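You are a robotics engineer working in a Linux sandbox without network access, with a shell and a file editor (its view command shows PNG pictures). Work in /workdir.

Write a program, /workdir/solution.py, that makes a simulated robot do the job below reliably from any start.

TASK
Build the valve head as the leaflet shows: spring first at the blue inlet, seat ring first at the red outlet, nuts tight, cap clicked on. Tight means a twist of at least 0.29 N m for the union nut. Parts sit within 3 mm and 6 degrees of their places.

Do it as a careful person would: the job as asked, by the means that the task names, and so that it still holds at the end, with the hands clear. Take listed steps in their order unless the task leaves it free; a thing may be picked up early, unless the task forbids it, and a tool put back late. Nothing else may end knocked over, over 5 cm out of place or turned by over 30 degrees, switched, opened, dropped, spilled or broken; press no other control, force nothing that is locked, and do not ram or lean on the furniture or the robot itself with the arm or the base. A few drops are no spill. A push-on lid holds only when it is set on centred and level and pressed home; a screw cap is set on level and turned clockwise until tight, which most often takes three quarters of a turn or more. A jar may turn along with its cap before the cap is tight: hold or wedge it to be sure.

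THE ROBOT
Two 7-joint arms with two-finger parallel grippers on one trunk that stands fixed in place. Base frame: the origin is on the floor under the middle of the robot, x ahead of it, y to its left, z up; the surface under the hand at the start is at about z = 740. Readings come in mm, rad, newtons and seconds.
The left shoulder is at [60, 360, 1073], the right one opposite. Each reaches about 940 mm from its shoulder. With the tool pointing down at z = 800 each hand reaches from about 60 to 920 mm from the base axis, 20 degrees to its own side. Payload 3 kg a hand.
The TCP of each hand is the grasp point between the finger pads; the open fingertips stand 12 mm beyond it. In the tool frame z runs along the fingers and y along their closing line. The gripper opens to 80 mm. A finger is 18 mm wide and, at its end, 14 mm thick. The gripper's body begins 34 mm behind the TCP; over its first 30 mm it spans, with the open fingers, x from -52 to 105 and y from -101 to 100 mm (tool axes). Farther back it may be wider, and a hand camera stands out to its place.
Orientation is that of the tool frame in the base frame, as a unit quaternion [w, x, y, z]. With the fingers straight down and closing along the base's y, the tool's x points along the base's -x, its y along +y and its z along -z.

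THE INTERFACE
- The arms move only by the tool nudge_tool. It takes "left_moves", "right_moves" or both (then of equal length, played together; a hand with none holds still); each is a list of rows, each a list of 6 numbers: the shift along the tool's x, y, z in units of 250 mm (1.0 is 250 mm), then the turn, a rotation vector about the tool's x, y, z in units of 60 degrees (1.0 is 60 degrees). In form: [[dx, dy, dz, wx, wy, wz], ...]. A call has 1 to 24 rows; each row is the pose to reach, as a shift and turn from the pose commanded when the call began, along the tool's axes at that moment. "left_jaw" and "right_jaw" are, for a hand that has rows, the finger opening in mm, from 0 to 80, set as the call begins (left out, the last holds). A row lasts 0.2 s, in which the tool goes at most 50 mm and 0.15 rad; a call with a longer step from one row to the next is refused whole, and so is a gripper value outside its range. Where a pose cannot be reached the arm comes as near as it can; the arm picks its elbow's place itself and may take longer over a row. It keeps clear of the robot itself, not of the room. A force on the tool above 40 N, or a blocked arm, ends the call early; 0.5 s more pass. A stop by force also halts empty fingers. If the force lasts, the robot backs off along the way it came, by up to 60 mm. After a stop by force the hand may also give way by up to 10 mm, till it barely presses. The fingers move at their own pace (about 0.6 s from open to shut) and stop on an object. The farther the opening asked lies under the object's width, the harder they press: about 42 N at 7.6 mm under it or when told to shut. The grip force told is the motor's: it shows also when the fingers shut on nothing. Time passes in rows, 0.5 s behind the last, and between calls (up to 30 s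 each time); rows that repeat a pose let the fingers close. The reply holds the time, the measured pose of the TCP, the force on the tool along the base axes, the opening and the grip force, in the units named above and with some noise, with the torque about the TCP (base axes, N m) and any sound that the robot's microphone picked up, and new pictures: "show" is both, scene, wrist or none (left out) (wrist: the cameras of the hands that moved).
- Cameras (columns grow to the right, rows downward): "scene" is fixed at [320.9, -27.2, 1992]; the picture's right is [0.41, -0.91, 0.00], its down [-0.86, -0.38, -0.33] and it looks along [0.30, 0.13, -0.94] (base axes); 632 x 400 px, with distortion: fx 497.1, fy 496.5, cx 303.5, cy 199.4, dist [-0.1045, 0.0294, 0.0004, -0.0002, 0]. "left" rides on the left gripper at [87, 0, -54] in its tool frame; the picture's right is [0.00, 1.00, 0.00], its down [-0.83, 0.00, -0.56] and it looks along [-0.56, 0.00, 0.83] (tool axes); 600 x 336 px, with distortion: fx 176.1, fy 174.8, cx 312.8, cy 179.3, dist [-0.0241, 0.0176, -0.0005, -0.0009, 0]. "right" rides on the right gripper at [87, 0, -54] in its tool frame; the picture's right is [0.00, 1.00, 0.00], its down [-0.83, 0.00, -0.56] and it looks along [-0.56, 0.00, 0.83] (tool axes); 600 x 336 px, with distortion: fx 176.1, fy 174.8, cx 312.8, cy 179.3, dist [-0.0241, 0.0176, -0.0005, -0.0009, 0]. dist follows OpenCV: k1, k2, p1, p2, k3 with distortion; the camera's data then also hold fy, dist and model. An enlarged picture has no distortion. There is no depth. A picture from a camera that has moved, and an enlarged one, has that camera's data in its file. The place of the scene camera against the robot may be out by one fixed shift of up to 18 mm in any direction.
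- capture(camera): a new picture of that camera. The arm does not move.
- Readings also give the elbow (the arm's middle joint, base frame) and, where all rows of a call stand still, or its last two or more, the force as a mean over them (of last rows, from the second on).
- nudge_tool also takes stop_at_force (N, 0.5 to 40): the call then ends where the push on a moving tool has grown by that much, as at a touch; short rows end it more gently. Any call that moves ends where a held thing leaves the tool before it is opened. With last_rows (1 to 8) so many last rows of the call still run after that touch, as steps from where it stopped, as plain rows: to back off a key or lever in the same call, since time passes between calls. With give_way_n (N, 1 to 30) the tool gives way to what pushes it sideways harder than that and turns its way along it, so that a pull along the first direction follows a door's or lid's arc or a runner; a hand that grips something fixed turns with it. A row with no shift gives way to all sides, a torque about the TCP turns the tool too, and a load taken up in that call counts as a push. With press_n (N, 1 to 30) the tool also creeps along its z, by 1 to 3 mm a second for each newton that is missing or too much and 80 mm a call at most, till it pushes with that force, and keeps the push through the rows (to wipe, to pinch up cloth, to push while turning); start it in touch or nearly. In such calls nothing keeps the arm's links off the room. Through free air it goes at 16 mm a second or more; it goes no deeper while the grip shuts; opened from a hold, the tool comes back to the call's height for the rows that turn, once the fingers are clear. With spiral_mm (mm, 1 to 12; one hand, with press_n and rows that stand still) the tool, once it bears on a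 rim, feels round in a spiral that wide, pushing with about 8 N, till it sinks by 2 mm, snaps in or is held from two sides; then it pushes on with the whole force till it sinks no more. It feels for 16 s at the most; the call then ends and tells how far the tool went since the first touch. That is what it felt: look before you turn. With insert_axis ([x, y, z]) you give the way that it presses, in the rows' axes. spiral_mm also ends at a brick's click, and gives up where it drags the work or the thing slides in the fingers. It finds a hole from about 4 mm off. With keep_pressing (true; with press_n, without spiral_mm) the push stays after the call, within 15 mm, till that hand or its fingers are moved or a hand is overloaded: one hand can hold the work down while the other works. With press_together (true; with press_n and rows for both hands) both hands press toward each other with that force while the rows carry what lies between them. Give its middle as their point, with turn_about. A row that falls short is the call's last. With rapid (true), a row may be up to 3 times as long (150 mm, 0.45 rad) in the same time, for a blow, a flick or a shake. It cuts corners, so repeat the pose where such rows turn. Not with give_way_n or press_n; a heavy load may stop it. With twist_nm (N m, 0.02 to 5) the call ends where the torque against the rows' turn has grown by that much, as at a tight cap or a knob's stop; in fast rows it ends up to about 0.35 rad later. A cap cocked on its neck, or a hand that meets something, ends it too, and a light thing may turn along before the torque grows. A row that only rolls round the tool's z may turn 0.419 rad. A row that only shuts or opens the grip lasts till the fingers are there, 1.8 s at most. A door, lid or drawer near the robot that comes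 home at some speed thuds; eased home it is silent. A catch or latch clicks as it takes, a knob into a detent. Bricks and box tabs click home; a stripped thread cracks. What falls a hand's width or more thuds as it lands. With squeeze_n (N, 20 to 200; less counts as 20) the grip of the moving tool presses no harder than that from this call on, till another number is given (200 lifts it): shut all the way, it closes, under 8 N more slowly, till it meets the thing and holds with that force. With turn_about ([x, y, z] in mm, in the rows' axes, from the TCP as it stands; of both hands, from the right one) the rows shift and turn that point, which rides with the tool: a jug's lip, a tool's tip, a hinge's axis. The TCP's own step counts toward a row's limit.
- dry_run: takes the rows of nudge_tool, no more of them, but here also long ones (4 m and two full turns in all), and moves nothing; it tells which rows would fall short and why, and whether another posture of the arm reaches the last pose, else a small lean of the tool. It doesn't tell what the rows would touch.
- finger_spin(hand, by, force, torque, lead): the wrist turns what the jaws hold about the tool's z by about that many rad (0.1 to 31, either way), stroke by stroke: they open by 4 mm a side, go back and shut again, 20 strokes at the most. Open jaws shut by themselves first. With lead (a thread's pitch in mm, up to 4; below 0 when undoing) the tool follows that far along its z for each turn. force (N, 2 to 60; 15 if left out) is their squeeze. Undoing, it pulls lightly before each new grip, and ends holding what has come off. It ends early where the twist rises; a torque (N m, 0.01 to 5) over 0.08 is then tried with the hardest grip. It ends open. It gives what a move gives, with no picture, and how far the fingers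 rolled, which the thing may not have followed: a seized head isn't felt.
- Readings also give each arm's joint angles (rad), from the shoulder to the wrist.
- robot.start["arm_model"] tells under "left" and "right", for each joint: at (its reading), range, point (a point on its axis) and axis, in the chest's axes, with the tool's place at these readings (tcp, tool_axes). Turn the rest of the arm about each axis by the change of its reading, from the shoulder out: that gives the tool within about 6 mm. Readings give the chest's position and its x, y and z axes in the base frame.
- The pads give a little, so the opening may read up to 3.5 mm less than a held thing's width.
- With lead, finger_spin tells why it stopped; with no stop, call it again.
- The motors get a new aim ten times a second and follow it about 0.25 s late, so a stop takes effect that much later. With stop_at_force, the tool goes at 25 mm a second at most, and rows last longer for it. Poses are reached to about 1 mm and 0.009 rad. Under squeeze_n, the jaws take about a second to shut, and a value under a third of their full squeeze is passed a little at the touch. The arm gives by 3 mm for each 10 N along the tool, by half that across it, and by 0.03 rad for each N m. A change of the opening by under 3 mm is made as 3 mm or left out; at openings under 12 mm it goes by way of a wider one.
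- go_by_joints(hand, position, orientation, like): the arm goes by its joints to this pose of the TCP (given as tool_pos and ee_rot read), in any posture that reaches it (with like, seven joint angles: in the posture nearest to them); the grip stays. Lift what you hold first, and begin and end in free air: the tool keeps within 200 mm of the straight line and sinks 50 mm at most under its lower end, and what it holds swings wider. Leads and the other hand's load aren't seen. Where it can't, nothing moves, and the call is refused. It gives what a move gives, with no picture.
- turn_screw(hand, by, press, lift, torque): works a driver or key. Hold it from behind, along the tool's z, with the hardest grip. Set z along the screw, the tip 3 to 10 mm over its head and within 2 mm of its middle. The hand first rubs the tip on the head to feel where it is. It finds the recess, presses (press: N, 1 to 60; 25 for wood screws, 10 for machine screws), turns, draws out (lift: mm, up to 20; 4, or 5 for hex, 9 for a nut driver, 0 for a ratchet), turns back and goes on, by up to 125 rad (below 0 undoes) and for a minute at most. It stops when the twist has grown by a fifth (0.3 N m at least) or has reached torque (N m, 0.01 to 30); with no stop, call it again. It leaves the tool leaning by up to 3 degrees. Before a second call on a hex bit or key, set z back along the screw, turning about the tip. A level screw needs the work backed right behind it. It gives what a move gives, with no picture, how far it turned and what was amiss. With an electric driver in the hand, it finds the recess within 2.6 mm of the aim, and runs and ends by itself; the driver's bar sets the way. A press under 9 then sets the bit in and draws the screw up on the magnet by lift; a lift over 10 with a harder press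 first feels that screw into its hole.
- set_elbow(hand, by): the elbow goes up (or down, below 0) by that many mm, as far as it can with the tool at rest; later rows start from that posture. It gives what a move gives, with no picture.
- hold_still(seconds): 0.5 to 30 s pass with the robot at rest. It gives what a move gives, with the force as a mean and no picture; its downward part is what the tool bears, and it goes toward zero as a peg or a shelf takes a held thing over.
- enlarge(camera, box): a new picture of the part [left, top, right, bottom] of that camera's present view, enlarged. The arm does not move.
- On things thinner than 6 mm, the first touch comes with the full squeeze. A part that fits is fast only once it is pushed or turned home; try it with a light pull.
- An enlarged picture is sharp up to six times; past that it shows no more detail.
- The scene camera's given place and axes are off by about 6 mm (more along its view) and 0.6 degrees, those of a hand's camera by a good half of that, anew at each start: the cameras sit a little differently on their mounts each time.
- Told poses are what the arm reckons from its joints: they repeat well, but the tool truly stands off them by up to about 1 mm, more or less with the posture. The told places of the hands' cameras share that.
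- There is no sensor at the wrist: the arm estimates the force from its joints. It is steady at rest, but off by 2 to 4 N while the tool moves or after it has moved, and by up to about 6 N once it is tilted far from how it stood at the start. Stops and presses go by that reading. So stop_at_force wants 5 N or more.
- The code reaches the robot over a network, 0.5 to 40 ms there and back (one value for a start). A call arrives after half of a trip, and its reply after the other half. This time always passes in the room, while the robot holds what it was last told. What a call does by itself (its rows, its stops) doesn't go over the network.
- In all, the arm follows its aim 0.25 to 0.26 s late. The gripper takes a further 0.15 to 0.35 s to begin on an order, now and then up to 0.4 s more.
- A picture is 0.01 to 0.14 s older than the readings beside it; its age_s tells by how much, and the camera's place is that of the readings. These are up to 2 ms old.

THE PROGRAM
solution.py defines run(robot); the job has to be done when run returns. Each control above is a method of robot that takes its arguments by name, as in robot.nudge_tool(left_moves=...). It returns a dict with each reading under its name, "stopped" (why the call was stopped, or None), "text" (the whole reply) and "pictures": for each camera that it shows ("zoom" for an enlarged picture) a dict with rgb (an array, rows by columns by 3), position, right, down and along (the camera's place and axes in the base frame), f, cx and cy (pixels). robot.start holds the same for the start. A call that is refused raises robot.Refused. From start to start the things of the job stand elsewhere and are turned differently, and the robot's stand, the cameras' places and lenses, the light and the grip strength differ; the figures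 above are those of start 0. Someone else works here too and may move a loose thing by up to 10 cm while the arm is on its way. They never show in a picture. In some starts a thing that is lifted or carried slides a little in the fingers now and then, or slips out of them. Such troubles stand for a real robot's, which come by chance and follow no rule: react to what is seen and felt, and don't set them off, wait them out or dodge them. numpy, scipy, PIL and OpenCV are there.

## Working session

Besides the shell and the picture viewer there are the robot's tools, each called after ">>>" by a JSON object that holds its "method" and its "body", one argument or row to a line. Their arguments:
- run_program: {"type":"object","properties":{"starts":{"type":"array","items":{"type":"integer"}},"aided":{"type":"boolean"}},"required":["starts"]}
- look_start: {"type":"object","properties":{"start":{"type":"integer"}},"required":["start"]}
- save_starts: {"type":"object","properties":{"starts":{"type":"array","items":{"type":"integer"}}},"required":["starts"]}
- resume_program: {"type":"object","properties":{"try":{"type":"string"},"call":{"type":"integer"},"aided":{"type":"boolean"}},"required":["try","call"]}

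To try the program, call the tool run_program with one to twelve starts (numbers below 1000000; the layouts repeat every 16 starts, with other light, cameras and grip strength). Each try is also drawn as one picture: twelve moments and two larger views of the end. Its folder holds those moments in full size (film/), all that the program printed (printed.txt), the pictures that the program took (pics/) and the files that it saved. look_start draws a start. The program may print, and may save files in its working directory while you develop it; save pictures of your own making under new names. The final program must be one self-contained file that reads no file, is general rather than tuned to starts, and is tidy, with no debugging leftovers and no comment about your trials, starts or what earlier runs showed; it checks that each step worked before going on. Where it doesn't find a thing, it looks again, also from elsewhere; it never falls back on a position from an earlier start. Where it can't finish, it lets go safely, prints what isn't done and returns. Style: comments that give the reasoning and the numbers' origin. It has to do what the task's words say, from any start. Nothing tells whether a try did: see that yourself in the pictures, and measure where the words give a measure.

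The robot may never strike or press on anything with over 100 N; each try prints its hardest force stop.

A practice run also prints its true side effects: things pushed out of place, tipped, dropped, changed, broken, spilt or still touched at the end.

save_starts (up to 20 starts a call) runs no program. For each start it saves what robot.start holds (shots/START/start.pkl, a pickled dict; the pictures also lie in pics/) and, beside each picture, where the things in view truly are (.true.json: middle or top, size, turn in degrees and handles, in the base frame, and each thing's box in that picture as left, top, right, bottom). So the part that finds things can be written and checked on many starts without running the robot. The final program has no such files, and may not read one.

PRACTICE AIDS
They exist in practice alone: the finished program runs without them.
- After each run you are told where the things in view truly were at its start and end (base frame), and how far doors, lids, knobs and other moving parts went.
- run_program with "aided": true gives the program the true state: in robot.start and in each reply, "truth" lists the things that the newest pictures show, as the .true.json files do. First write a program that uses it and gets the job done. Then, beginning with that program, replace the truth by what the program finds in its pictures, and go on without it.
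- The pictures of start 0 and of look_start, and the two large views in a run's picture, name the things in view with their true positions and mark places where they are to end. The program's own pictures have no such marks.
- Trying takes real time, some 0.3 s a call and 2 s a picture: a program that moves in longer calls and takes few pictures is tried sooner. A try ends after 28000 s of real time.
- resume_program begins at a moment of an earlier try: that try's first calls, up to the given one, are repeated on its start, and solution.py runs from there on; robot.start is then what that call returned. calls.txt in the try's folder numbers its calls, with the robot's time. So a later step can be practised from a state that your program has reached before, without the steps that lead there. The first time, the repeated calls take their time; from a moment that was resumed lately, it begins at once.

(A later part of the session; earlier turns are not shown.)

>>> {"method": "run_program", "body": {
  "starts": [19,23,30,33,37,43,45],
  "aided": true
}}

```text
start 19: the program ran to its end; ended at 918 s after 650 calls; force stops 0; side effects: none; picture: runs/041_start19/film.png
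truly, at the start (base frame, mm): valve head body middle [637.0, 78.0, 773.0], turned 84.0 degrees; valve spring middle [727.0, 258.0, 750.0], turned -128.0 degrees; valve ball middle [671.0, 252.0, 751.0], turned -76.0 degrees; seat ring middle [712.0, 189.0, 746.0], turned -3.0 degrees; red gasket middle [788.0, 174.0, 756.0], turned -89.0 degrees; seat ring middle [651.0, 316.0, 746.0], turned 164.0 degrees; valve ball middle [683.0, -28.0, 751.0], turned -92.0 degrees; valve spring middle [575.0, 325.0, 750.0], turned 53.0 degrees; red gasket middle [784.0, 98.0, 756.0], turned -85.0 degrees; barbed hose tail middle [838.0, 272.0, 762.0], turned 82.0 degrees; filling nozzle middle [797.0, 363.0, 767.0], turned 157.0 degrees; union nut middle [502.0, 360.0, 749.0], turned 161.0 degrees; union nut middle [669.0, 459.0, 749.0], turned -18.0 degrees; nozzle cap middle [775.0, 427.0, 750.0], turned -80.0 degrees; coil nut middle [617.0, -157.0, 746.0], turned -90.0 degrees; coil nut middle [692.0, -157.0, 746.0], turned -90.0 degrees
truly, at the end (base frame, mm): valve head body middle [638.0, 78.0, 773.0], turned 83.0 degrees; valve spring middle [640.0, 32.0, 764.0], turned -176.0 degrees; valve ball middle [651.0, 123.0, 773.0], turned -76.0 degrees; seat ring middle [651.0, 123.0, 760.0], turned -10.0 degrees; red gasket middle [650.0, 123.0, 802.0], turned -175.0 degrees; seat ring middle [640.0, 32.0, 793.0], turned 155.0 degrees; valve spring middle [650.0, 123.0, 789.0], turned 35.0 degrees; red gasket middle [640.0, 32.0, 802.0], turned -111.0 degrees; barbed hose tail middle [640.0, 32.0, 827.0], turned -5.0 degrees; filling nozzle middle [651.0, 124.0, 831.0], turned 105.0 degrees; union nut middle [650.0, 123.0, 807.0], turned -160.0 degrees; union nut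 middle [640.0, 32.0, 807.0], turned -7.0 degrees; nozzle cap middle [651.0, 124.0, 854.0], turned -86.0 degrees; coil nut middle [617.0, -157.0, 746.0], turned -90.0 degrees; blue valve middle [742.0, -317.0, 773.0], turned -90.0 degrees
The valve head is built.
FINAL [('d body', 773, 0), ('spring', 764, 0), ('e ball', 773, 54), ('t ring', 760, 0), ('gasket', 802, 0), ('t ring', 793, 1), ('e ball', 781, 23), ('spring', 789, 3), ('gasket', 802, 0), ('e tail', 827, 0), ('nozzle', 831, 0), ('on nut', 807, 0), ('on nut', 807, 0), ('le cap', 854, 0)]

start 23: the program ran to its end; ended at 1007 s after 744 calls; force stops 0; side effects: none; picture: runs/041_start23/film.png
truly, at the start (base frame, mm): valve head body middle [568.0, 156.0, 773.0], turned -15.0 degrees; valve spring middle [588.0, 248.0, 750.0], turned 125.0 degrees; valve ball middle [781.0, -32.0, 751.0], turned -171.0 degrees; seat ring middle [690.0, 270.0, 746.0], turned -111.0 degrees; red gasket middle [736.0, 174.0, 756.0], turned -98.0 degrees; seat ring middle [663.0, 335.0, 746.0], turned -55.0 degrees; valve ball middle [648.0, -88.0, 751.0], turned -115.0 degrees; valve spring middle [576.0, 306.0, 750.0], turned 18.0 degrees; red gasket middle [737.0, 104.0, 756.0], turned -90.0 degrees; barbed hose tail middle [624.0, 47.0, 762.0], turned -99.0 degrees; filling nozzle middle [390.0, 177.0, 767.0], turned 22.0 degrees; union nut middle [415.0, 386.0, 749.0], turned -45.0 degrees; union nut middle [675.0, 442.0, 749.0], turned 37.0 degrees; nozzle cap middle [734.0, 345.0, 750.0], turned 3.0 degrees; coil nut middle [642.0, -157.0, 746.0], turned -90.0 degrees; coil nut middle [717.0, -157.0, 746.0], turned -90.0 degrees
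truly, at the end (base frame, mm): valve head body middle [568.0, 157.0, 773.0], turned -16.0 degrees; valve spring middle [521.0, 163.0, 764.0], turned -169.0 degrees; valve ball middle [521.0, 163.0, 780.0], turned -34.0 degrees; seat ring middle [610.0, 138.0, 760.0], turned -117.0 degrees; red gasket middle [610.0, 138.0, 802.0], turned 16.0 degrees; seat ring middle [522.0, 163.0, 793.0], turned -65.0 degrees; valve ball middle [610.0, 138.0, 773.0], turned -115.0 degrees; valve spring middle [610.0, 138.0, 789.0], turned 13.0 degrees; red gasket middle [521.0, 163.0, 802.0], turned -118.0 degrees; barbed hose tail middle [522.0, 163.0, 827.0], turned -95.0 degrees; filling nozzle middle [610.0, 138.0, 831.0], turned 26.0 degrees; union nut middle [521.0, 163.0, 807.0], turned -8.0 degrees; union nut middle [610.0, 138.0, 807.0], turned 77.0 degrees; nozzle cap middle [610.0, 138.0, 853.0], turned -3.0 degrees; coil nut middle [567.0, -157.0, 746.0], turned -90.0 degrees; blue valve middle [692.0, -317.0, 773.0], turned -90.0 degrees
The valve head is built.
FINAL [('d body', 773, 0), ('spring', 764, 0), ('e ball', 780, 3), ('t ring', 760, 0), ('gasket', 802, 0), ('t ring', 793, 5), ('e ball', 773, 22), ('spring', 789, 1), ('gasket', 802, 0), ('e tail', 827, 0), ('nozzle', 831, 0), ('on nut', 807, 0), ('on nut', 807, 0), ('le cap', 853, 0)]

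start 30: the program ran to its end; ended at 1300 s after 942 calls; force stops 0; side effects: none; picture: runs/041_start30/film.png
truly, at the start (base frame, mm): valve head body middle [660.0, 135.0, 773.0], turned -75.0 degrees; valve spring middle [777.0, 274.0, 750.0], turned -76.0 degrees; valve ball middle [716.0, 16.0, 751.0], turned -17.0 degrees; seat ring middle [832.0, 238.0, 746.0], turned -96.0 degrees; red gasket middle [837.0, 162.0, 756.0], turned -90.0 degrees; seat ring middle [748.0, 355.0, 746.0], turned -73.0 degrees; valve ball middle [659.0, 25.0, 751.0], turned -25.0 degrees; valve spring middle [625.0, 252.0, 750.0], turned 153.0 degrees; red gasket middle [835.0, 80.0, 756.0], turned -86.0 degrees; barbed hose tail middle [763.0, -55.0, 762.0], turned -159.0 degrees; filling nozzle middle [916.0, 493.0, 767.0], turned 65.0 degrees; union nut middle [587.0, 346.0, 749.0], turned 56.0 degrees; union nut middle [782.0, 425.0, 749.0], turned -14.0 degrees; nozzle cap middle [849.0, 375.0, 750.0], turned -97.0 degrees; coil nut middle [667.0, -157.0, 746.0], turned -90.0 degrees; coil nut middle [742.0, -157.0, 746.0], turned -90.0 degrees
truly, at the end (base frame, mm): valve head body middle [660.0, 135.0, 773.0], turned -75.0 degrees; valve spring middle [665.0, 89.0, 789.0], turned -85.0 degrees; valve ball middle [665.0, 88.0, 773.0], turned 6.0 degrees; seat ring middle [665.0, 88.0, 760.0], turned -142.0 degrees; red gasket middle [665.0, 88.0, 802.0], turned -156.0 degrees; seat ring middle [642.0, 178.0, 793.0], turned -78.0 degrees; valve ball middle [641.0, 177.0, 780.0], turned -71.0 degrees; valve spring middle [641.0, 177.0, 764.0], turned 134.0 degrees; red gasket middle [642.0, 178.0, 802.0], turned -43.0 degrees;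 barbed hose tail middle [642.0, 177.0, 827.0], turned -146.0 degrees; filling nozzle middle [665.0, 88.0, 831.0], turned 75.0 degrees; union nut middle [665.0, 88.0, 807.0], turned 96.0 degrees; union nut middle [642.0, 178.0, 807.0], turned 95.0 degrees; nozzle cap middle [665.0, 88.0, 854.0], turned -102.0 degrees
Trying again: the spring has slid in the fingers.
Trying again: the spring is not where and as it was thought to be.
Trying again: the spring is not where and as it was thought to be.
Trying again: the cap did not go into the red port.
The valve head is built.
FINAL [('d body', 773, 0), ('spring', 789, 3), ('e ball', 773, 28), ('t ring', 760, 0), ('gasket', 802, 0), ('t ring', 793, 5), ('e ball', 780, 2), ('spring', 764, 0), ('gasket', 802, 0), ('e tail', 827, 0), ('nozzle', 831, 0), ('on nut', 807, 0), ('on nut', 807, 0), ('le cap', 854, 0)]

start 33: the program ran to its end; ended at 1183 s after 826 calls; force stops 0; side effects: none; picture: runs/041_start33/film.png
truly, at the start (base frame, mm): valve head body middle [496.0, 26.0, 773.0], turned -62.0 degrees; valve spring middle [642.0, 172.0, 750.0], turned 107.0 degrees; valve ball middle [657.0, 90.0, 751.0], turned -81.0 degrees; seat ring middle [618.0, 228.0, 746.0], turned -106.0 degrees; red gasket middle [734.0, 125.0, 756.0], turned -83.0 degrees; seat ring middle [563.0, 338.0, 746.0], turned -16.0 degrees; valve ball middle [596.0, 62.0, 751.0], turned -143.0 degrees; valve spring middle [481.0, 297.0, 750.0], turned -110.0 degrees; red gasket middle [733.0, -6.0, 752.0], turned -72.0 degrees; barbed hose tail middle [717.0, 194.0, 762.0], turned 69.0 degrees; filling nozzle middle [693.0, 257.0, 767.0], turned -171.0 degrees; union nut middle [501.0, 415.0, 749.0], turned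 -171.0 degrees; union nut middle [666.0, 441.0, 749.0], turned 3.0 degrees; nozzle cap middle [624.0, 351.0, 750.0], turned -9.0 degrees; coil nut middle [717.0, -207.0, 746.0], turned -90.0 degrees; coil nut middle [642.0, -207.0, 746.0], turned -90.0 degrees
truly, at the end (base frame, mm): valve head body middle [496.0, 27.0, 773.0], turned -62.0 degrees; valve spring middle [468.0, 64.0, 764.0], turned 67.0 degrees; valve ball middle [511.0, -17.0, 773.0], turned -87.0 degrees; seat ring middle [511.0, -17.0, 760.0], turned -133.0 degrees; red gasket middle [511.0, -17.0, 802.0], turned -105.0 degrees; seat ring middle [468.0, 64.0, 793.0], turned -89.0 degrees; valve ball middle [468.0, 64.0, 780.0], turned -127.0 degrees; valve spring middle [511.0, -17.0, 789.0], turned -117.0 degrees; red gasket middle [468.0, 65.0, 802.0], turned 28.0 degrees; barbed hose tail middle [467.0, 65.0, 827.0], turned 66.0 degrees; filling nozzle middle [512.0, -16.0, 831.0], turned -175.0 degrees; union nut middle [511.0, -17.0, 807.0], turned -138.0 degrees; union nut middle [468.0, 64.0, 807.0], turned -86.0 degrees; nozzle cap middle [512.0, -16.0, 853.0], turned -11.0 degrees; coil nut middle [567.0, -207.0, 746.0], turned -90.0 degrees; blue valve middle [692.0, -367.0, 773.0], turned -90.0 degrees
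Trying again: the spring slipped out of the fingers.
Trying again: the seat ring slipped out of the fingers.
Trying again: the seat ring slipped out of the fingers.
The valve head is built.
FINAL [('d body', 773, 0), ('spring', 764, 0), ('e ball', 773, 34), ('t ring', 760, 0), ('gasket', 802, 0), ('t ring', 793, 4), ('e ball', 780, 82), ('spring', 789, 2), ('gasket', 802, 0), ('e tail', 827, 0), ('nozzle', 831, 0), ('on nut', 807, 0), ('on nut', 807, 0), ('le cap', 853, 0)]

start 37: the program ran to its end; ended at 1143 s after 765 calls; force stops 0; side effects: none; picture: runs/041_start37/film.png
truly, at the start (base frame, mm): valve head body middle [555.0, -24.0, 773.0], turned 3.0 degrees; valve spring middle [601.0, 164.0, 750.0], turned -54.0 degrees; valve ball middle [446.0, 29.0, 751.0], turned 71.0 degrees; seat ring middle [512.0, 86.0, 746.0], turned -95.0 degrees; red gasket middle [737.0, 112.0, 756.0], turned -90.0 degrees; seat ring middle [634.0, 284.0, 746.0], turned -102.0 degrees; valve ball middle [802.0, 96.0, 751.0], turned 47.0 degrees; valve spring middle [571.0, 297.0, 750.0], turned 77.0 degrees; red gasket middle [723.0, 52.0, 755.0], turned -91.0 degrees; barbed hose tail middle [756.0, 225.0, 762.0], turned 159.0 degrees; filling nozzle middle [744.0, 306.0, 767.0], turned -110.0 degrees; union nut middle [557.0, 414.0, 749.0], turned -90.0 degrees; union nut middle [672.0, 420.0, 749.0], turned -90.0 degrees; nozzle cap middle [725.0, 436.0, 750.0], turned -95.0 degrees; coil nut middle [642.0, -207.0, 746.0], turned -90.0 degrees; coil nut middle [567.0, -207.0, 746.0], turned -90.0 degrees
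truly, at the end (base frame, mm): valve head body middle [555.0, -24.0, 773.0], turned 2.0 degrees; valve spring middle [510.0, -33.0, 764.0], turned -23.0 degrees; valve ball middle [510.0, -33.0, 781.0], turned -119.0 degrees; seat ring middle [601.0, -29.0, 760.0], turned 138.0 degrees; red gasket middle [602.0, -29.0, 802.0], turned 160.0 degrees; seat ring middle [510.0, -33.0, 793.0], turned 48.0 degrees; valve ball middle [601.0, -29.0, 773.0], turned -96.0 degrees; valve spring middle [602.0, -29.0, 789.0], turned -59.0 degrees; red gasket middle [509.0, -32.0, 802.0], turned 3.0 degrees; barbed hose tail middle [509.0, -32.0, 827.0], turned -59.0 degrees; filling nozzle middle [601.0, -29.0, 831.0], turned 91.0 degrees; union nut middle [601.0, -29.0, 807.0], turned -89.0 degrees; union nut middle [509.0, -33.0, 807.0], turned -115.0 degrees; nozzle cap middle [601.0, -29.0, 853.0], turned 27.0 degrees; coil nut middle [567.0, -207.0, 746.0], turned -90.0 degrees; blue valve middle [692.0, -367.0, 773.0], turned -90.0 degrees
Trying again: the fingers did not close on the spring as they should.
Trying again: the spring is not where and as it was thought to be.
Trying again: there was no room to take the gasket.
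The valve head is built.
FINAL [('d body', 773, 0), ('spring', 764, 0), ('e ball', 781, 25), ('t ring', 760, 0), ('gasket', 802, 0), ('t ring', 793, 2), ('e ball', 773, 60), ('spring', 789, 3), ('gasket', 802, 0), ('e tail', 827, 0), ('nozzle', 831, 0), ('on nut', 807, 0), ('on nut', 807, 0), ('le cap', 853, 0)]

start 43: the program ran to its end; ended at 1194 s after 822 calls; force stops 0; side effects: none; picture: runs/041_start43/film.png
truly, at the start (base frame, mm): valve head body middle [506.0, -32.0, 773.0], turned 110.0 degrees; valve spring middle [589.0, 214.0, 750.0], turned -126.0 degrees; valve ball middle [601.0, -92.0, 751.0], turned 172.0 degrees; seat ring middle [591.0, 101.0, 746.0], turned -121.0 degrees; red gasket middle [733.0, 114.0, 756.0], turned -88.0 degrees; seat ring middle [753.0, 239.0, 746.0], turned -133.0 degrees; valve ball middle [756.0, -154.0, 751.0], turned 122.0 degrees; valve spring middle [544.0, 295.0, 750.0], turned -70.0 degrees; red gasket middle [738.0, 2.0, 748.0], turned -102.0 degrees; barbed hose tail middle [700.0, 446.0, 762.0], turned -60.0 degrees; filling nozzle middle [631.0, 336.0, 767.0], turned -10.0 degrees; union nut middle [460.0, 236.0, 749.0], turned -30.0 degrees; union nut middle [514.0, 412.0, 749.0], turned -177.0 degrees; nozzle cap middle [824.0, 362.0, 750.0], turned 145.0 degrees; coil nut middle [642.0, -207.0, 746.0], turned -90.0 degrees; coil nut middle [567.0, -207.0, 746.0], turned -90.0 degrees
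truly, at the end (base frame, mm): valve head body middle [506.0, -32.0, 773.0], turned 110.0 degrees; valve spring middle [529.0, -72.0, 764.0], turned -155.0 degrees; valve ball middle [529.0, -72.0, 780.0], turned 162.0 degrees; seat ring middle [497.0, 14.0, 760.0], turned -110.0 degrees; red gasket middle [529.0, -73.0, 802.0], turned -106.0 degrees; seat ring middle [529.0, -73.0, 793.0], turned -156.0 degrees; valve ball middle [497.0, 14.0, 773.0], turned -133.0 degrees; valve spring middle [497.0, 14.0, 789.0], turned -69.0 degrees; red gasket middle [498.0, 13.0, 802.0], turned -126.0 degrees; barbed hose tail middle [529.0, -73.0, 827.0], turned 160.0 degrees; filling nozzle middle [497.0, 14.0, 831.0], turned -10.0 degrees; union nut middle [497.0, 13.0, 807.0], turned 11.0 degrees; union nut middle [529.0, -73.0, 807.0], turned -149.0 degrees; nozzle cap middle [498.0, 14.0, 854.0], turned 146.0 degrees; coil nut middle [567.0, -207.0, 746.0], turned -90.0 degrees; blue valve middle [692.0, -367.0, 773.0], turned -90.0 degrees
Trying again: the gasket had to be unhooked from the rack.
Trying again: the gasket had to be unhooked from the rack.
The valve head is built.
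FINAL [('d body', 773, 0), ('spring', 764, 0), ('e ball', 780, 3), ('t ring', 760, 0), ('gasket', 802, 0), ('t ring', 793, 5), ('e ball', 773, 50), ('spring', 789, 1), ('gasket', 802, 0), ('e tail', 827, 0), ('nozzle', 831, 0), ('on nut', 807, 0), ('on nut', 807, 0), ('le cap', 854, 0)]

start 45: the program ran to its end; ended at 1202 s after 841 calls; force stops 0; side effects: none; picture: runs/041_start45/film.png
truly, at the start (base frame, mm): valve head body middle [659.0, 45.0, 773.0], turned -93.0 degrees; valve spring middle [709.0, 207.0, 750.0], turned -82.0 degrees; valve ball middle [765.0, -59.0, 751.0], turned -176.0 degrees; seat ring middle [766.0, 125.0, 746.0], turned -65.0 degrees; red gasket middle [834.0, 119.0, 756.0], turned -96.0 degrees; seat ring middle [774.0, 211.0, 746.0], turned 33.0 degrees; valve ball middle [584.0, 184.0, 751.0], turned -176.0 degrees; valve spring middle [643.0, 238.0, 750.0], turned -82.0 degrees; red gasket middle [837.0, 54.0, 756.0], turned -90.0 degrees; barbed hose tail middle [579.0, 260.0, 762.0], turned 69.0 degrees; filling nozzle middle [849.0, 254.0, 767.0], turned -129.0 degrees; union nut middle [615.0, 454.0, 749.0], turned 28.0 degrees; union nut middle [737.0, 357.0, 749.0], turned -141.0 degrees; nozzle cap middle [807.0, 400.0, 750.0], turned 13.0 degrees; coil nut middle [667.0, -207.0, 746.0], turned -90.0 degrees; coil nut middle [742.0, -207.0, 746.0], turned -90.0 degrees
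truly, at the end (base frame, mm): valve head body middle [660.0, 45.0, 773.0], turned -93.0 degrees; valve spring middle [654.0, 91.0, 764.0], turned 176.0 degrees; valve ball middle [654.0, 91.0, 781.0], turned 141.0 degrees; seat ring middle [655.0, 92.0, 793.0], turned 30.0 degrees; valve ball middle [651.0, 0.0, 773.0], turned -178.0 degrees; valve spring middle [650.0, 0.0, 789.0], turned -122.0 degrees; barbed hose tail middle [655.0, 91.0, 827.0], turned 66.0 degrees; filling nozzle middle [651.0, 0.0, 831.0], turned 144.0 degrees; union nut middle [655.0, 91.0, 807.0], turned -80.0 degrees; union nut middle [650.0, 0.0, 807.0], turned -93.0 degrees; nozzle cap middle [651.0, 0.0, 853.0], turned 10.0 degrees; coil nut middle [667.0, -207.0, 746.0], turned -90.0 degrees
Trying again: the union nut slipped out of the fingers.
The valve head is built.
FINAL [('d body', 773, 0), ('spring', 764, 0), ('e ball', 781, 1), ('t ring', 760, 0), ('gasket', 802, 0), ('t ring', 793, 2), ('e ball', 773, 6), ('spring', 789, 1), ('gasket', 802, 0), ('e tail', 827, 0), ('nozzle', 831, 0), ('on nut', 807, 0), ('on nut', 807, 0), ('le cap', 853, 0)]
```

```bash
cd /workdir; ls; wc -l src/*.py; for d in runs/041_*; do echo == $d; tail -1 $d/log.txt; grep -c "^TW" $d/log.txt; grep "leant\|out of reach" $d/log.txt | head; cat $d/printed.txt | head -20; done
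```

```text
__pycache__
dev
mk.sh
pics
runs
shots
solution.py
src
src_v1
src_v2
src_v3
src_v4
src_v5
start0
   453 src/a_vision.py
   277 src/b_robot.py
   244 src/c_bench.py
   846 src/d_job.py
   128 src/z_debug.py
  1948 total
== runs/041_start19
elbow max 410.1 calls 650 real 575.0669848918915 cpu 55.474363518 rss 441
0
The valve head is built.
FINAL [('d body', 773, 0), ('spring', 764, 0), ('e ball', 773, 54), ('t ring', 760, 0), ('gasket', 802, 0), ('t ring', 793, 1), ('e ball', 781, 23), ('spring', 789, 3), ('gasket', 802, 0), ('e tail', 827, 0), ('nozzle', 831, 0), ('on nut', 807, 0), ('on nut', 807, 0), ('le cap', 854, 0)]
== runs/041_start23
elbow max 413.0 calls 744 real 771.0076458454132 cpu 63.641599559 rss 466
0
The valve head is built.
FINAL [('d body', 773, 0), ('spring', 764, 0), ('e ball', 780, 3), ('t ring', 760, 0), ('gasket', 802, 0), ('t ring', 793, 5), ('e ball', 773, 22), ('spring', 789, 1), ('gasket', 802, 0), ('e tail', 827, 0), ('nozzle', 831, 0), ('on nut', 807, 0), ('on nut', 807, 0), ('le cap', 853, 0)]
== runs/041_start30
elbow max 406.2 calls 942 real 777.2511231899261 cpu 90.657943274 rss 434
0
Trying again: the spring has slid in the fingers.
Trying again: the spring is not where and as it was thought to be.
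Trying again: the spring is not where and as it was thought to be.
Trying again: the cap did not go into the red port.
The valve head is built.
FINAL [('d body', 773, 0), ('spring', 789, 3), ('e ball', 773, 28), ('t ring', 760, 0), ('gasket', 802, 0), ('t ring', 793, 5), ('e ball', 780, 2), ('spring', 764, 0), ('gasket', 802, 0), ('e tail', 827, 0), ('nozzle', 831, 0), ('on nut', 807, 0), ('on nut', 807, 0), ('le cap', 854, 0)]
== runs/041_start33
elbow max 413.9 calls 826 real 744.521603345871 cpu 102.290138067 rss 454
0
Trying again: the spring slipped out of the fingers.
Trying again: the seat ring slipped out of the fingers.
Trying again: the seat ring slipped out of the fingers.
The valve head is built.
FINAL [('d body', 773, 0), ('spring', 764, 0), ('e ball', 773, 34), ('t ring', 760, 0), ('gasket', 802, 0), ('t ring', 793, 4), ('e ball', 780, 82), ('spring', 789, 2), ('gasket', 802, 0), ('e tail', 827, 0), ('nozzle', 831, 0), ('on nut', 807, 0), ('on nut', 807, 0), ('le cap', 853, 0)]
== runs/041_start37
elbow max 396.1 calls 765 real 717.7415556907654 cpu 91.9884787 rss 444
0
Trying again: the fingers did not close on the spring as they should.
Trying again: the spring is not where and as it was thought to be.
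Trying again: there was no room to take the gasket.
The valve head is built.
FINAL [('d body', 773, 0), ('spring', 764, 0), ('e ball', 781, 25), ('t ring', 760, 0), ('gasket', 802, 0), ('t ring', 793, 2), ('e ball', 773, 60), ('spring', 789, 3), ('gasket', 802, 0), ('e tail', 827, 0), ('nozzle', 831, 0), ('on nut', 807, 0), ('on nut', 807, 0), ('le cap', 853, 0)]
== runs/041_start43
elbow max 419.0 calls 822 real 753.5748951435089 cpu 89.167111591 rss 445
0
Trying again: the gasket had to be unhooked from the rack.
Trying again: the gasket had to be unhooked from the rack.
The valve head is built.
FINAL [('d body', 773, 0), ('spring', 764, 0), ('e ball', 780, 3), ('t ring', 760, 0), ('gasket', 802, 0), ('t ring', 793, 5), ('e ball', 773, 50), ('spring', 789, 1), ('gasket', 802, 0), ('e tail', 827, 0), ('nozzle', 831, 0), ('on nut', 807, 0), ('on nut', 807, 0), ('le cap', 854, 0)]
== runs/041_start45
elbow max 397.1 calls 841 real 708.3879699707031 cpu 81.850568918 rss 478
0
Trying again: the union nut slipped out of the fingers.
The valve head is built.
FINAL [('d body', 773, 0), ('spring', 764, 0), ('e ball', 781, 1), ('t ring', 760, 0), ('gasket', 802, 0), ('t ring', 793, 2), ('e ball', 773, 6), ('spring', 789, 1), ('gasket', 802, 0), ('e tail', 827, 0), ('nozzle', 831, 0), ('on nut', 807, 0), ('on nut', 807, 0), ('le cap', 853, 0)]
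```

```bash
cd /workdir; cat src/a_vision.py
```

```text
import collections
import contextlib
import itertools

import cv2
import numpy as np
from scipy import ndimage
from scipy.optimize import least_squares
from scipy.spatial.transform import Rotation

EX, EY, UP = np.eye(3)


def turn(degrees):
    """Rotation matrix (or a stack of them) from a rotation vector in degrees."""
    return Rotation.from_rotvec(np.asarray(degrees, float), degrees=True).as_matrix()


def turn_of(matrix):
    """Rotation vector in degrees of a rotation matrix."""
    return Rotation.from_matrix(matrix).as_rotvec(degrees=True)


def turn_onto(a, b):
    """The shortest rotation that takes the unit vector a onto b."""
    axis = np.cross(a, b)
    return turn(unit(axis) * angle(a, b))


def norm(v):
    return np.linalg.norm(v, axis=-1)


def unit(v):
    return v / np.maximum(norm(v), 1e-9)[..., None]


def angle(a, b):
    return float(np.degrees(np.arccos(np.clip(unit(a) @ unit(b), -1, 1))))


def level(v):
    """A vector without its height."""
    return v * np.array([1.0, 1.0, 0.0])


def heading(v):
    return float(np.degrees(np.arctan2(v[1], v[0])))


def toward(degrees):
    return turn(UP * degrees) @ EX


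def circle(radius, height, count):
    """Points and tangents of a level circle about the z axis."""
    a = np.arange(count) * 2 * np.pi / count
    c, s = np.cos(a), np.sin(a)
    return np.c_[radius * c, radius * s, np.full(count, height)], np.c_[-s, c, 0 * a]


# ---------------------------------------------------------------- the parts' shapes

class Turned:
    """A part that is round about its z axis, with the origin half way up.

    `section` is its half section as (radius, height over the foot), anticlockwise; a third
    number marks the corners that show as a circle in a picture. `face` is the radius and
    height at which its colour shows from above. `narrowed` scales it along its y.
    """
    feature = "edge"
    CELL = 0.25

    def __init__(self, name, colour, face, section, narrowed=1.0):
        self.name, self.colour, self.face, self.section = name, colour, face, section
        self.scale = np.array([1, narrowed, 1])
        corners = np.array([c[:2] for c in section], float)
        self.radius, self.height = corners.max(0)
        drawn = np.zeros((int(self.height / self.CELL) + 9, int(self.radius / self.CELL) + 9), np.uint8)
        cv2.fillPoly(drawn, [np.round(corners / self.CELL + [0, 4]).astype(np.int32)], 1)
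        # Pared by half a millimetre, so that a surface does not hide its own edges.
        self.solid = cv2.erode(drawn, np.ones((5, 5), np.uint8)) > 0
        corners -= [0, self.height / 2]
        rims = [circle(r, z, max(16, int(2.2 * r))) for (r, z), c in zip(corners, section) if len(c) > 2]
        self.rim, self.rim_along = map(np.vstack, zip(*rims))
        self.walls, skin, facing = [], [], []
        for (r0, z0), (r1, z1) in zip(corners, np.roll(corners, -1, 0)):
            if z1 - z0 > 5 and abs(r1 - r0) < 1:
                self.walls += [((r0 + r1) / 2, z) for z in np.arange(z0 + 1.5, z1 - 1, 3)]
            if np.hypot(r1 - r0, z1 - z0) > 2.5 and r0 + r1 > 0:
                skin.append(circle((r0 + r1) / 2, (z0 + z1) / 2, 12)[0])
                facing.append(unit(circle(z1 - z0, r0 - r1, 12)[0]))
        self.skin, self.facing = np.vstack(skin), np.vstack(facing)

    def outline(self, eye):
        """Points and tangents of the lines to be expected from `eye` (own frame)."""
        points, along = [self.rim], [self.rim_along]
        for r, z in self.walls:
            if np.hypot(*eye[:2]) > 2 * r:
                a = np.arctan2(eye[1], eye[0]) + np.array([1, -1]) * np.arccos(r / np.hypot(*eye[:2]))
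                points.append(np.c_[r * np.cos(a), r * np.sin(a), [z, z]])
                along.append([UP, UP])
        return np.vstack(points) * self.scale, np.vstack(along) * self.scale

    def surface(self, eye):
        """Points and normals on its larger faces."""
        return self.skin * self.scale, self.facing

    def contains(self, points):
        col = (np.hypot(points[..., 0], points[..., 1] / self.scale[1]) / self.CELL + 0.5).astype(int)
        row = ((points[..., 2] + self.height / 2) / self.CELL + 4.5).astype(int)
        return self.solid[row.clip(0, len(self.solid) - 1), col.clip(0, self.solid.shape[1] - 1)]


class Ball:
    name, colour, face, feature, radius, height = "ball", "dark", (7, 11), "edge", 11.0, 22.0

    def outline(self, eye):
        points, along = circle(10.7, 1.0, 40)       # its dark outline looks 0.3 mm smaller than it is
        frame = turn_onto(UP, unit(eye))
        return points @ frame.T, along @ frame.T

    def surface(self, eye):
        points = circle(8.0, 7.5, 12)[0] @ turn_onto(UP, unit(eye)).T
        return points, unit(points)

    def contains(self, points):
        return norm(points) < self.radius - 0.5


class Spring:
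    """A barrel spring of 6.5 turns. Its wire shows as a bright line, not as two edges."""
    name, colour, face, feature, radius, height = "spring", "grey", (12, 11), "line", 15.0, 21.0

    def __init__(self):
        t = np.linspace(0, 6.5, 170)
        r = np.interp(np.minimum(t, 6.5 - t), [0.9, 2.0], [10.35, 14.05])
        z = np.interp(t, [0.7, 5.8], [-9.6, 9.6])
        self.wire = np.c_[r * np.cos(2 * np.pi * t), r * np.sin(2 * np.pi * t), z]
        self.along = unit(np.gradient(self.wire, axis=0))

    def outline(self, eye):
        return self.wire, self.along

    def surface(self, eye):
        return self.wire[::5], unit(eye - self.wire[::5])

    def contains(self, points):
        return np.zeros(points.shape[:-1], bool)


class Rack:
    """The bolted rack that the gaskets lie on, with the origin under the middle of its plate."""
    name, colour, feature = "rack", "white", "edge"
    # The plate and four rails as middle, half sizes and height; two cups and two bolts likewise.
    BLOCKS = [(0, 0, 30, 106.5, 5.7)] + [(x, y, 2.4, 22, 14) for x in (-9, 9) for y in (12.5, 70.5)]
    DISCS = [(0, -37.7, 8.9, 12.3), (0, -80.7, 8.9, 12.3), (22, 98.5, 5, 10), (-22, -98.5, 5, 10)]

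    def __init__(self):
        points, along = [], []
        for x, y, a, b, z in self.BLOCKS:
            corners = np.array([(-a, -b, 0), (a, -b, 0), (a, b, 0), (-a, b, 0)]) + [x, y, z]
            for start, end in zip(corners, np.roll(corners, -1, 0)):
                points.append(np.linspace(start, end, min(int(norm(end - start) / 3), 30) + 4)[1:-1])
                along.append(np.tile(unit(end - start), (len(points[-1]), 1)))
        for (x, y, _, z), radius in itertools.product(self.DISCS[:2], (8.9, 5.9)):
            rim, tangents = circle(radius, z, 20)
            points.append(rim + [x, y, 0])
            along.append(tangents)
        self.lines = np.vstack(points), np.vstack(along)

    def outline(self, eye):
        return self.lines

    def contains(self, points):
        return np.zeros(points.shape[:-1], bool)

    def relief(self, points, margin):
        """Its height under the points, with everything widened by the margin."""
        u, v = points[..., 0], points[..., 1]
        return np.max([z * ((abs(u - x) < a + margin) & (abs(v - y) < b + margin)) for x, y, a, b, z in self.BLOCKS]
                      + [z * (np.hypot(u - x, v - y) < r + margin) for x, y, r, z in self.DISCS], axis=0)


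class Fingers:
    """The two fingers in the tool frame, as things that hide what lies behind them."""

    def __init__(self, gap):
        self.gap = gap

    def contains(self, points):
        side = np.abs(points[..., 1]) - self.gap / 2
        return (np.abs(points[..., 0]) < 10) & (side > 0.3) & (side < 25) & (points[..., 2] < 13)


# The sizes were measured in enlarged pictures of the parts, to about 0.1 mm.
SPRING, BALL, RACK = Spring(), Ball(), Rack()
RING = Turned("seat ring", "white", (11.5, 12), [
    (7.4, 1.7, 1), (8.9, 0), (14.3, 0), (15, 0.9, 1), (15, 11.1, 1), (14.3, 12), (8.9, 12), (7.4, 10.3, 1)])
GASKET = Turned("gasket", "red", (15, 4), [
    (11.9, 0.6, 1), (12.4, 0), (17.4, 0), (18, 0.6, 1), (18, 3.4, 1), (17.4, 4), (12.4, 4), (11.9, 3.4, 1)])
OVAL = Turned("gasket", "red", GASKET.face, GASKET.section, narrowed=24 / 36)     # as the fingers squash it
TAIL = Turned("hose tail", "metal", (14, 7), [
    (6.9, 0, 1), (17.9, 0, 1), (17.9, 7, 1), (10.1, 7, 1), (10.1, 40), (9, 44.4, 1), (8.5, 45), (6.9, 44.8, 1)])
NOZZLE = Turned("nozzle", "metal", (14, 7), [
    (3.9, 0, 1), (17.9, 0, 1), (17.9, 7, 1), (9.5, 7, 1), (9.5, 25, 1), (6, 28), (5.9, 52.8, 1), (5.2, 54),
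    (3.9, 53.8, 1)])
NUT = Turned("union nut", "metal", (19, 18), [
    (22.3, 0, 1), (26, 0), (27, 1, 1), (27, 17), (26.1, 18, 1), (11.45, 17.6, 1), (11.45, 14), (22.3, 14)])
CAP = Turned("cap", "yellow", (6, 20), [
    (6.4, 0, 1), (9.5, 0, 1), (9.5, 18.3, 1), (8.1, 20, 1), (0, 20), (0, 15.5), (6.4, 15.5)])
PORT = Turned("port", "metal", (22, 32), [
    (5.85, 0), (22, 0), (22, 25), (22.01, 38), (22, 65.1), (21.3, 66, 1), (19.5, 66, 1), (18.4, 64.8, 1), (18.4, 60),
    (16.6, 60, 1), (15.4, 58.8, 1), (15.4, 14), (5.85, 14)])
PORT.walls = []         # its polished side mirrors the mat and shows no outline


class Thing:
    """A shape at a place: its middle and its axes in the base frame, and how well it matched."""
    certain = False     # whether it has been made out from several sides at close range

    def __init__(self, shape, at, axes=np.eye(3), score=0.0):
        self.shape, self.at, self.axes, self.score = shape, np.array(at, float), axes, score

    @property
    def axis(self):
        return self.axes[:, 2]

    @property
    def tilt(self):
        return angle(self.axis, UP)

    @property
    def top(self):
        return self.at + self.axis * self.shape.height / 2

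    @property
    def foot(self):
        return self.at - self.axis * self.shape.height / 2

    @property
    def extent(self):
        """How far it reaches from its middle: sideways, and up or down."""
        radius, half, sine, cosine = self.shape.radius, self.shape.height / 2, norm(level(self.axis)), abs(self.axis[2])
        return max(radius, radius * cosine + half * sine), half * cosine + radius * sine * (self.shape is not BALL)

    def own(self, points):
        return (points - self.at) @ self.axes

    def placed(self, points):
        return points @ self.axes.T + self.at


# ---------------------------------------------------------------- pictures

MAT_TINT = np.array([-0.26, -0.11])     # log(R/G) and log(B/G) of the green mat, less those of grey


def tint(rgb):
    """log(R/G), log(B/G) and log(G): a colour cast or the exposure only shifts these."""
    r, g, b = np.moveaxis(np.log(cv2.GaussianBlur(rgb.astype(np.float32), (0, 0), 0.8) + 4), 2, 0)
    return np.dstack([r - g, b - g, g])


class View:
    """An enlarged picture (it has no distortion) and the camera that took it."""

    def __init__(self, picture, mount, mat, fingers):
        self.rgb, self.f = picture["rgb"], picture["f"]
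        self.middle = np.array([picture["cx"], picture["cy"]])
        u, _, vt = np.linalg.svd(np.c_[picture["right"], picture["down"], picture["along"]])
        self.told = np.array(picture["position"], float), u @ vt
        self.mat, self.fingers, self.fields = mat, fingers, {}
        self.correct(mount)

    def correct(self, mount):
        """Apply the camera's error on its mount: shift (mm) and turn (degrees) in its own axes."""
        at, axes = self.told
        self.eye, self.axes = at + axes @ mount[:3], axes @ turn(mount[3:])

    def pixel(self, points):
        q = (points - self.eye) @ self.axes
        return self.middle + self.f * q[..., :2] / np.maximum(q[..., 2:], 1.0)

    def shows(self, points, margin=2):
        p = self.pixel(points)
        return ((p > margin) & (p < np.array(self.rgb.shape[1::-1]) - 1 - margin)).all(-1)

    def scale(self, point):
        """Pixels to the millimetre at that point."""
        return self.f / max((point - self.eye) @ self.axes[:, 2], 1.0)

    def sample(self, image, points):
        """The image's values at a (rows, columns, 3) array of points."""
        return cv2.remap(image, self.pixel(points).astype(np.float32), None, cv2.INTER_LINEAR)

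    def unhidden(self, points, things):
        """Which points are in the picture, with none of the things and no finger before them."""
        rays = points[:, None] + unit(self.eye - points)[:, None] * np.arange(0.8, 64, 1.2)[:, None]
        seen = self.shows(points)
        for thing in (*things, self.fingers):
            seen &= ~thing.shape.contains(thing.own(rays)).any(1)
        return seen

    def paint(self, colour):
        """Mask of the pixels of that colour, judged against the mat's tint in this camera."""
        if colour not in self.fields:
            shade = tint(self.rgb)
            red, blue = np.moveaxis(shade[..., :2] - self.mat + MAT_TINT, 2, 0)
            is_mat = np.hypot(red - MAT_TINT[0], blue - MAT_TINT[1]) < 0.13
            light = shade[..., 2] - np.median(shade[..., 2][is_mat] if is_mat.mean() > 0.05 else shade[..., 2])
            grey = (np.hypot(red, blue) < 0.2) & ~is_mat
            masks = dict(mat=is_mat, metal=grey & (light > -0.5), grey=grey, white=grey & (light > 0.3),
                         dark=grey & (light < -0.35), red=(red > 0.5) & (red > -blue),
                         yellow=(blue < -0.6) & (red < 0.45), blue=(blue > 0.3) & (red < -0.2))
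            self.fields.update({name: mask.astype(np.float32) for name, mask in masks.items()})
        return self.fields[colour]

    def lines(self, feature):
        """Thin lines of weight 0 to 1 as complex numbers, with twice their normal's angle.

        Doubling the angle makes light-to-dark and dark-to-light alike, as it must be for
        polished metal, and lets unordered clutter cancel out.
        """
        image = cv2.GaussianBlur(np.sqrt(self.rgb.astype(np.float32) / 255 + 0.02), (0, 0), 0.9)
        if feature == "edge":
            square = ((cv2.Sobel(image, -1, 1, 0) + 1j * cv2.Sobel(image, -1, 0, 1)) ** 2).mean(2) / 64
            strength, slope = np.sqrt(np.abs(square)), np.sqrt(square) * 2e4
            thin = cv2.Canny(slope.real.astype(np.int16), slope.imag.astype(np.int16), 30, 30, L2gradient=True) > 0
        else:
            grey = cv2.GaussianBlur(image.mean(2), (0, 0), 0.7)
            xx, yy, xy = (cv2.Sobel(grey, -1, *order) / 4 for order in ((2, 0), (0, 2), (1, 1)))
            square = -(xx - yy + 2j * xy)
            strength = np.maximum(np.abs(square) - xx - yy, 0) / 2 * (xx + yy < 0)
            across = np.exp(0.5j * np.angle(square))
            rows, cols = np.indices(grey.shape, np.float32)
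            thin = np.all([strength >= cv2.remap(strength, cols + s * across.real, rows + s * across.imag,
                                                 cv2.INTER_LINEAR) for s in (1, -1)], axis=0)
        grain = np.percentile(np.sqrt(np.abs(square)) if feature == "edge" else np.abs(square), 30)
        weight = np.clip((strength - 2 * grain) / max(4 * grain, 0.008), 0, 1)
        return thin * weight * np.exp(1j * np.angle(square))

    def field(self, shape, blur):
        """The lines smeared by about `blur` pixels, scaled so that a clear one peaks at 1.

        For a part of a vivid colour, only the lines that touch this colour count."""
        vivid = shape.colour if shape.colour in ("red", "yellow") else None
        step = max(0, round(2 * np.log2(blur / 0.9)))
        key = shape.feature, vivid, step
        if shape.feature not in self.fields:
            lines = self.lines(shape.feature)
            self.fields[shape.feature] = np.dstack([lines.real, lines.imag]).astype(np.float32)
        if key not in self.fields:
            lines, sigma = self.fields[shape.feature], 0.9 * 2 ** (step / 2)
            if vivid:
                lines = lines * cv2.dilate(self.paint(vivid), np.ones((7, 7)))[..., None]
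            self.fields[key] = cv2.GaussianBlur(lines, (0, 0), sigma) * 2.5 * sigma
        return self.fields[key]


class Matcher:
    """Scores small moves of a thing: the share of its visible outline that the views confirm."""

    def __init__(self, thing, views, others=()):
        self.thing, self.seen = thing, []
        for view in views:
            points, along = thing.shape.outline(thing.own(view.eye))
            points, along = thing.placed(points), along @ thing.axes.T
            keep = view.unhidden(points, [thing, *others])
            if keep.sum() >= 12:
                points = points[keep]
                x, y = unit(view.pixel(points + 0.05 * along[keep]) - view.pixel(points)).T
                self.seen.append((view, points - thing.at, np.c_[y * y - x * x, -2 * x * y]))

    def scores(self, moves, blur):
        """`moves` are rows of a shift (mm) and a turn about the middle (degrees); blur in mm."""
        total, count = np.zeros(len(moves)), 1e-9
        turns = turn(moves[:, 3:]).transpose(0, 2, 1) if moves[:, 3:].any() else np.eye(3)
        for view, points, normal in self.seen:
            field = view.field(self.thing.shape, blur * view.scale(self.thing.at))
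            found = view.sample(field, points @ turns + (self.thing.at + moves[:, :3])[:, None])
            total += np.minimum((found * normal).sum(2), 1).sum(1)
            count += len(points)
        return total / count

    def moved(self, move, score):
        return Thing(self.thing.shape, self.thing.at + move[:3], turn(move[3:]) @ self.thing.axes, float(score))


def colour_share(thing, view, others=()):
    """The share of the thing's visible faces that has its colour."""
    points, facing = thing.shape.surface(thing.own(view.eye))
    points, facing = thing.placed(points), facing @ thing.axes.T
    keep = view.unhidden(points, [thing, *others]) & ((unit(view.eye - points) * facing).sum(1) > 0.3)
    if thing.shape.colour == "metal" and thing.tilt < 30:
        keep &= facing[:, 2] > 0.8      # polished sides mirror the mat
    colour = "grey" if thing.shape.colour == "white" and 30 < thing.tilt < 150 else thing.shape.colour    # in shade
    return float(view.sample(view.paint(colour), points[keep][None]).mean()) if keep.any() else 0.0


def shifts(*vectors):
    return [np.r_[v, 0, 0, 0] for v in vectors]


def turns(*vectors):
    return [np.r_[0, 0, 0, v] for v in vectors]


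def search(thing, views, reach, others=(), plane=(EX, EY), step=0.8, spun=True):
    """The best match on a grid of places round the thing. A spring that may have been spun
    about its axis is also tried all round."""
    ticks = np.arange(-round(reach / step), round(reach / step) + 1) * step
    grid = np.array(list(itertools.product(ticks, ticks))) @ np.array(shifts(*plane))
    best = []
    for spin in range(0, 360, 30 if thing.shape is SPRING and spun else 360):
        matcher = Matcher(Thing(thing.shape, thing.at, thing.axes @ turn(UP * spin)), views, others)
        scores = matcher.scores(grid, 0.7 * step)
        best.append(matcher.moved(grid[scores.argmax()], scores.max()))
    return max(best, key=lambda t: t.score)


def refine(thing, views, freedoms=(), others=(), plane=(EX, EY)):
    """Climb to the best match near the thing, in the plane and along the further freedoms.

    Each freedom is a move of the size by which the thing may be off. Random moves are drawn
    round the best ones so far, which copes with freedoms that look much alike in a picture.
    """
    moves = shifts(*(0.6 * v for v in plane)) + list(freedoms)
    if thing.shape is SPRING:
        moves += turns(12 * thing.axis)
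    moves = np.array(moves)
    dice = np.random.default_rng(0)
    spread = np.eye(len(moves))
    for blur in (0.7, 0.4, 0.22):
        matcher, middle = Matcher(thing, views, others), np.zeros(len(moves))
        for _ in range(4):
            trials = dice.multivariate_normal(middle, spread, 40 * len(moves))
            best = trials[np.argsort(-matcher.scores(trials @ moves, blur))[:len(trials) // 7]]
            spread = 0.3 * spread + (best - middle).T @ (best - middle) / len(best)
            middle = best.mean(0)
        thing = matcher.moved(middle @ moves, matcher.scores((middle @ moves)[None], 0.3)[0])
    return thing


def lies(shape):
    """Orientations in which a part may have come to lie, close enough together to start a search from.
    The flanged parts lie with their tips down by 15 degrees; only the nut and the cap can lie upside down."""
    if shape is BALL:
        return [np.eye(3)]
    tilts = {0: 1, 20: 6, 45: 10, 70: 14}
    tilts.update({104: 30} if shape in (TAIL, NOZZLE) else {90: 24})
    tilts.update({135: 10, 160: 6, 180: 1} if shape in (NUT, CAP) else {})
    return [turn(tilt * toward(360 * n / count)) for tilt, count in tilts.items() for n in range(count)]
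```

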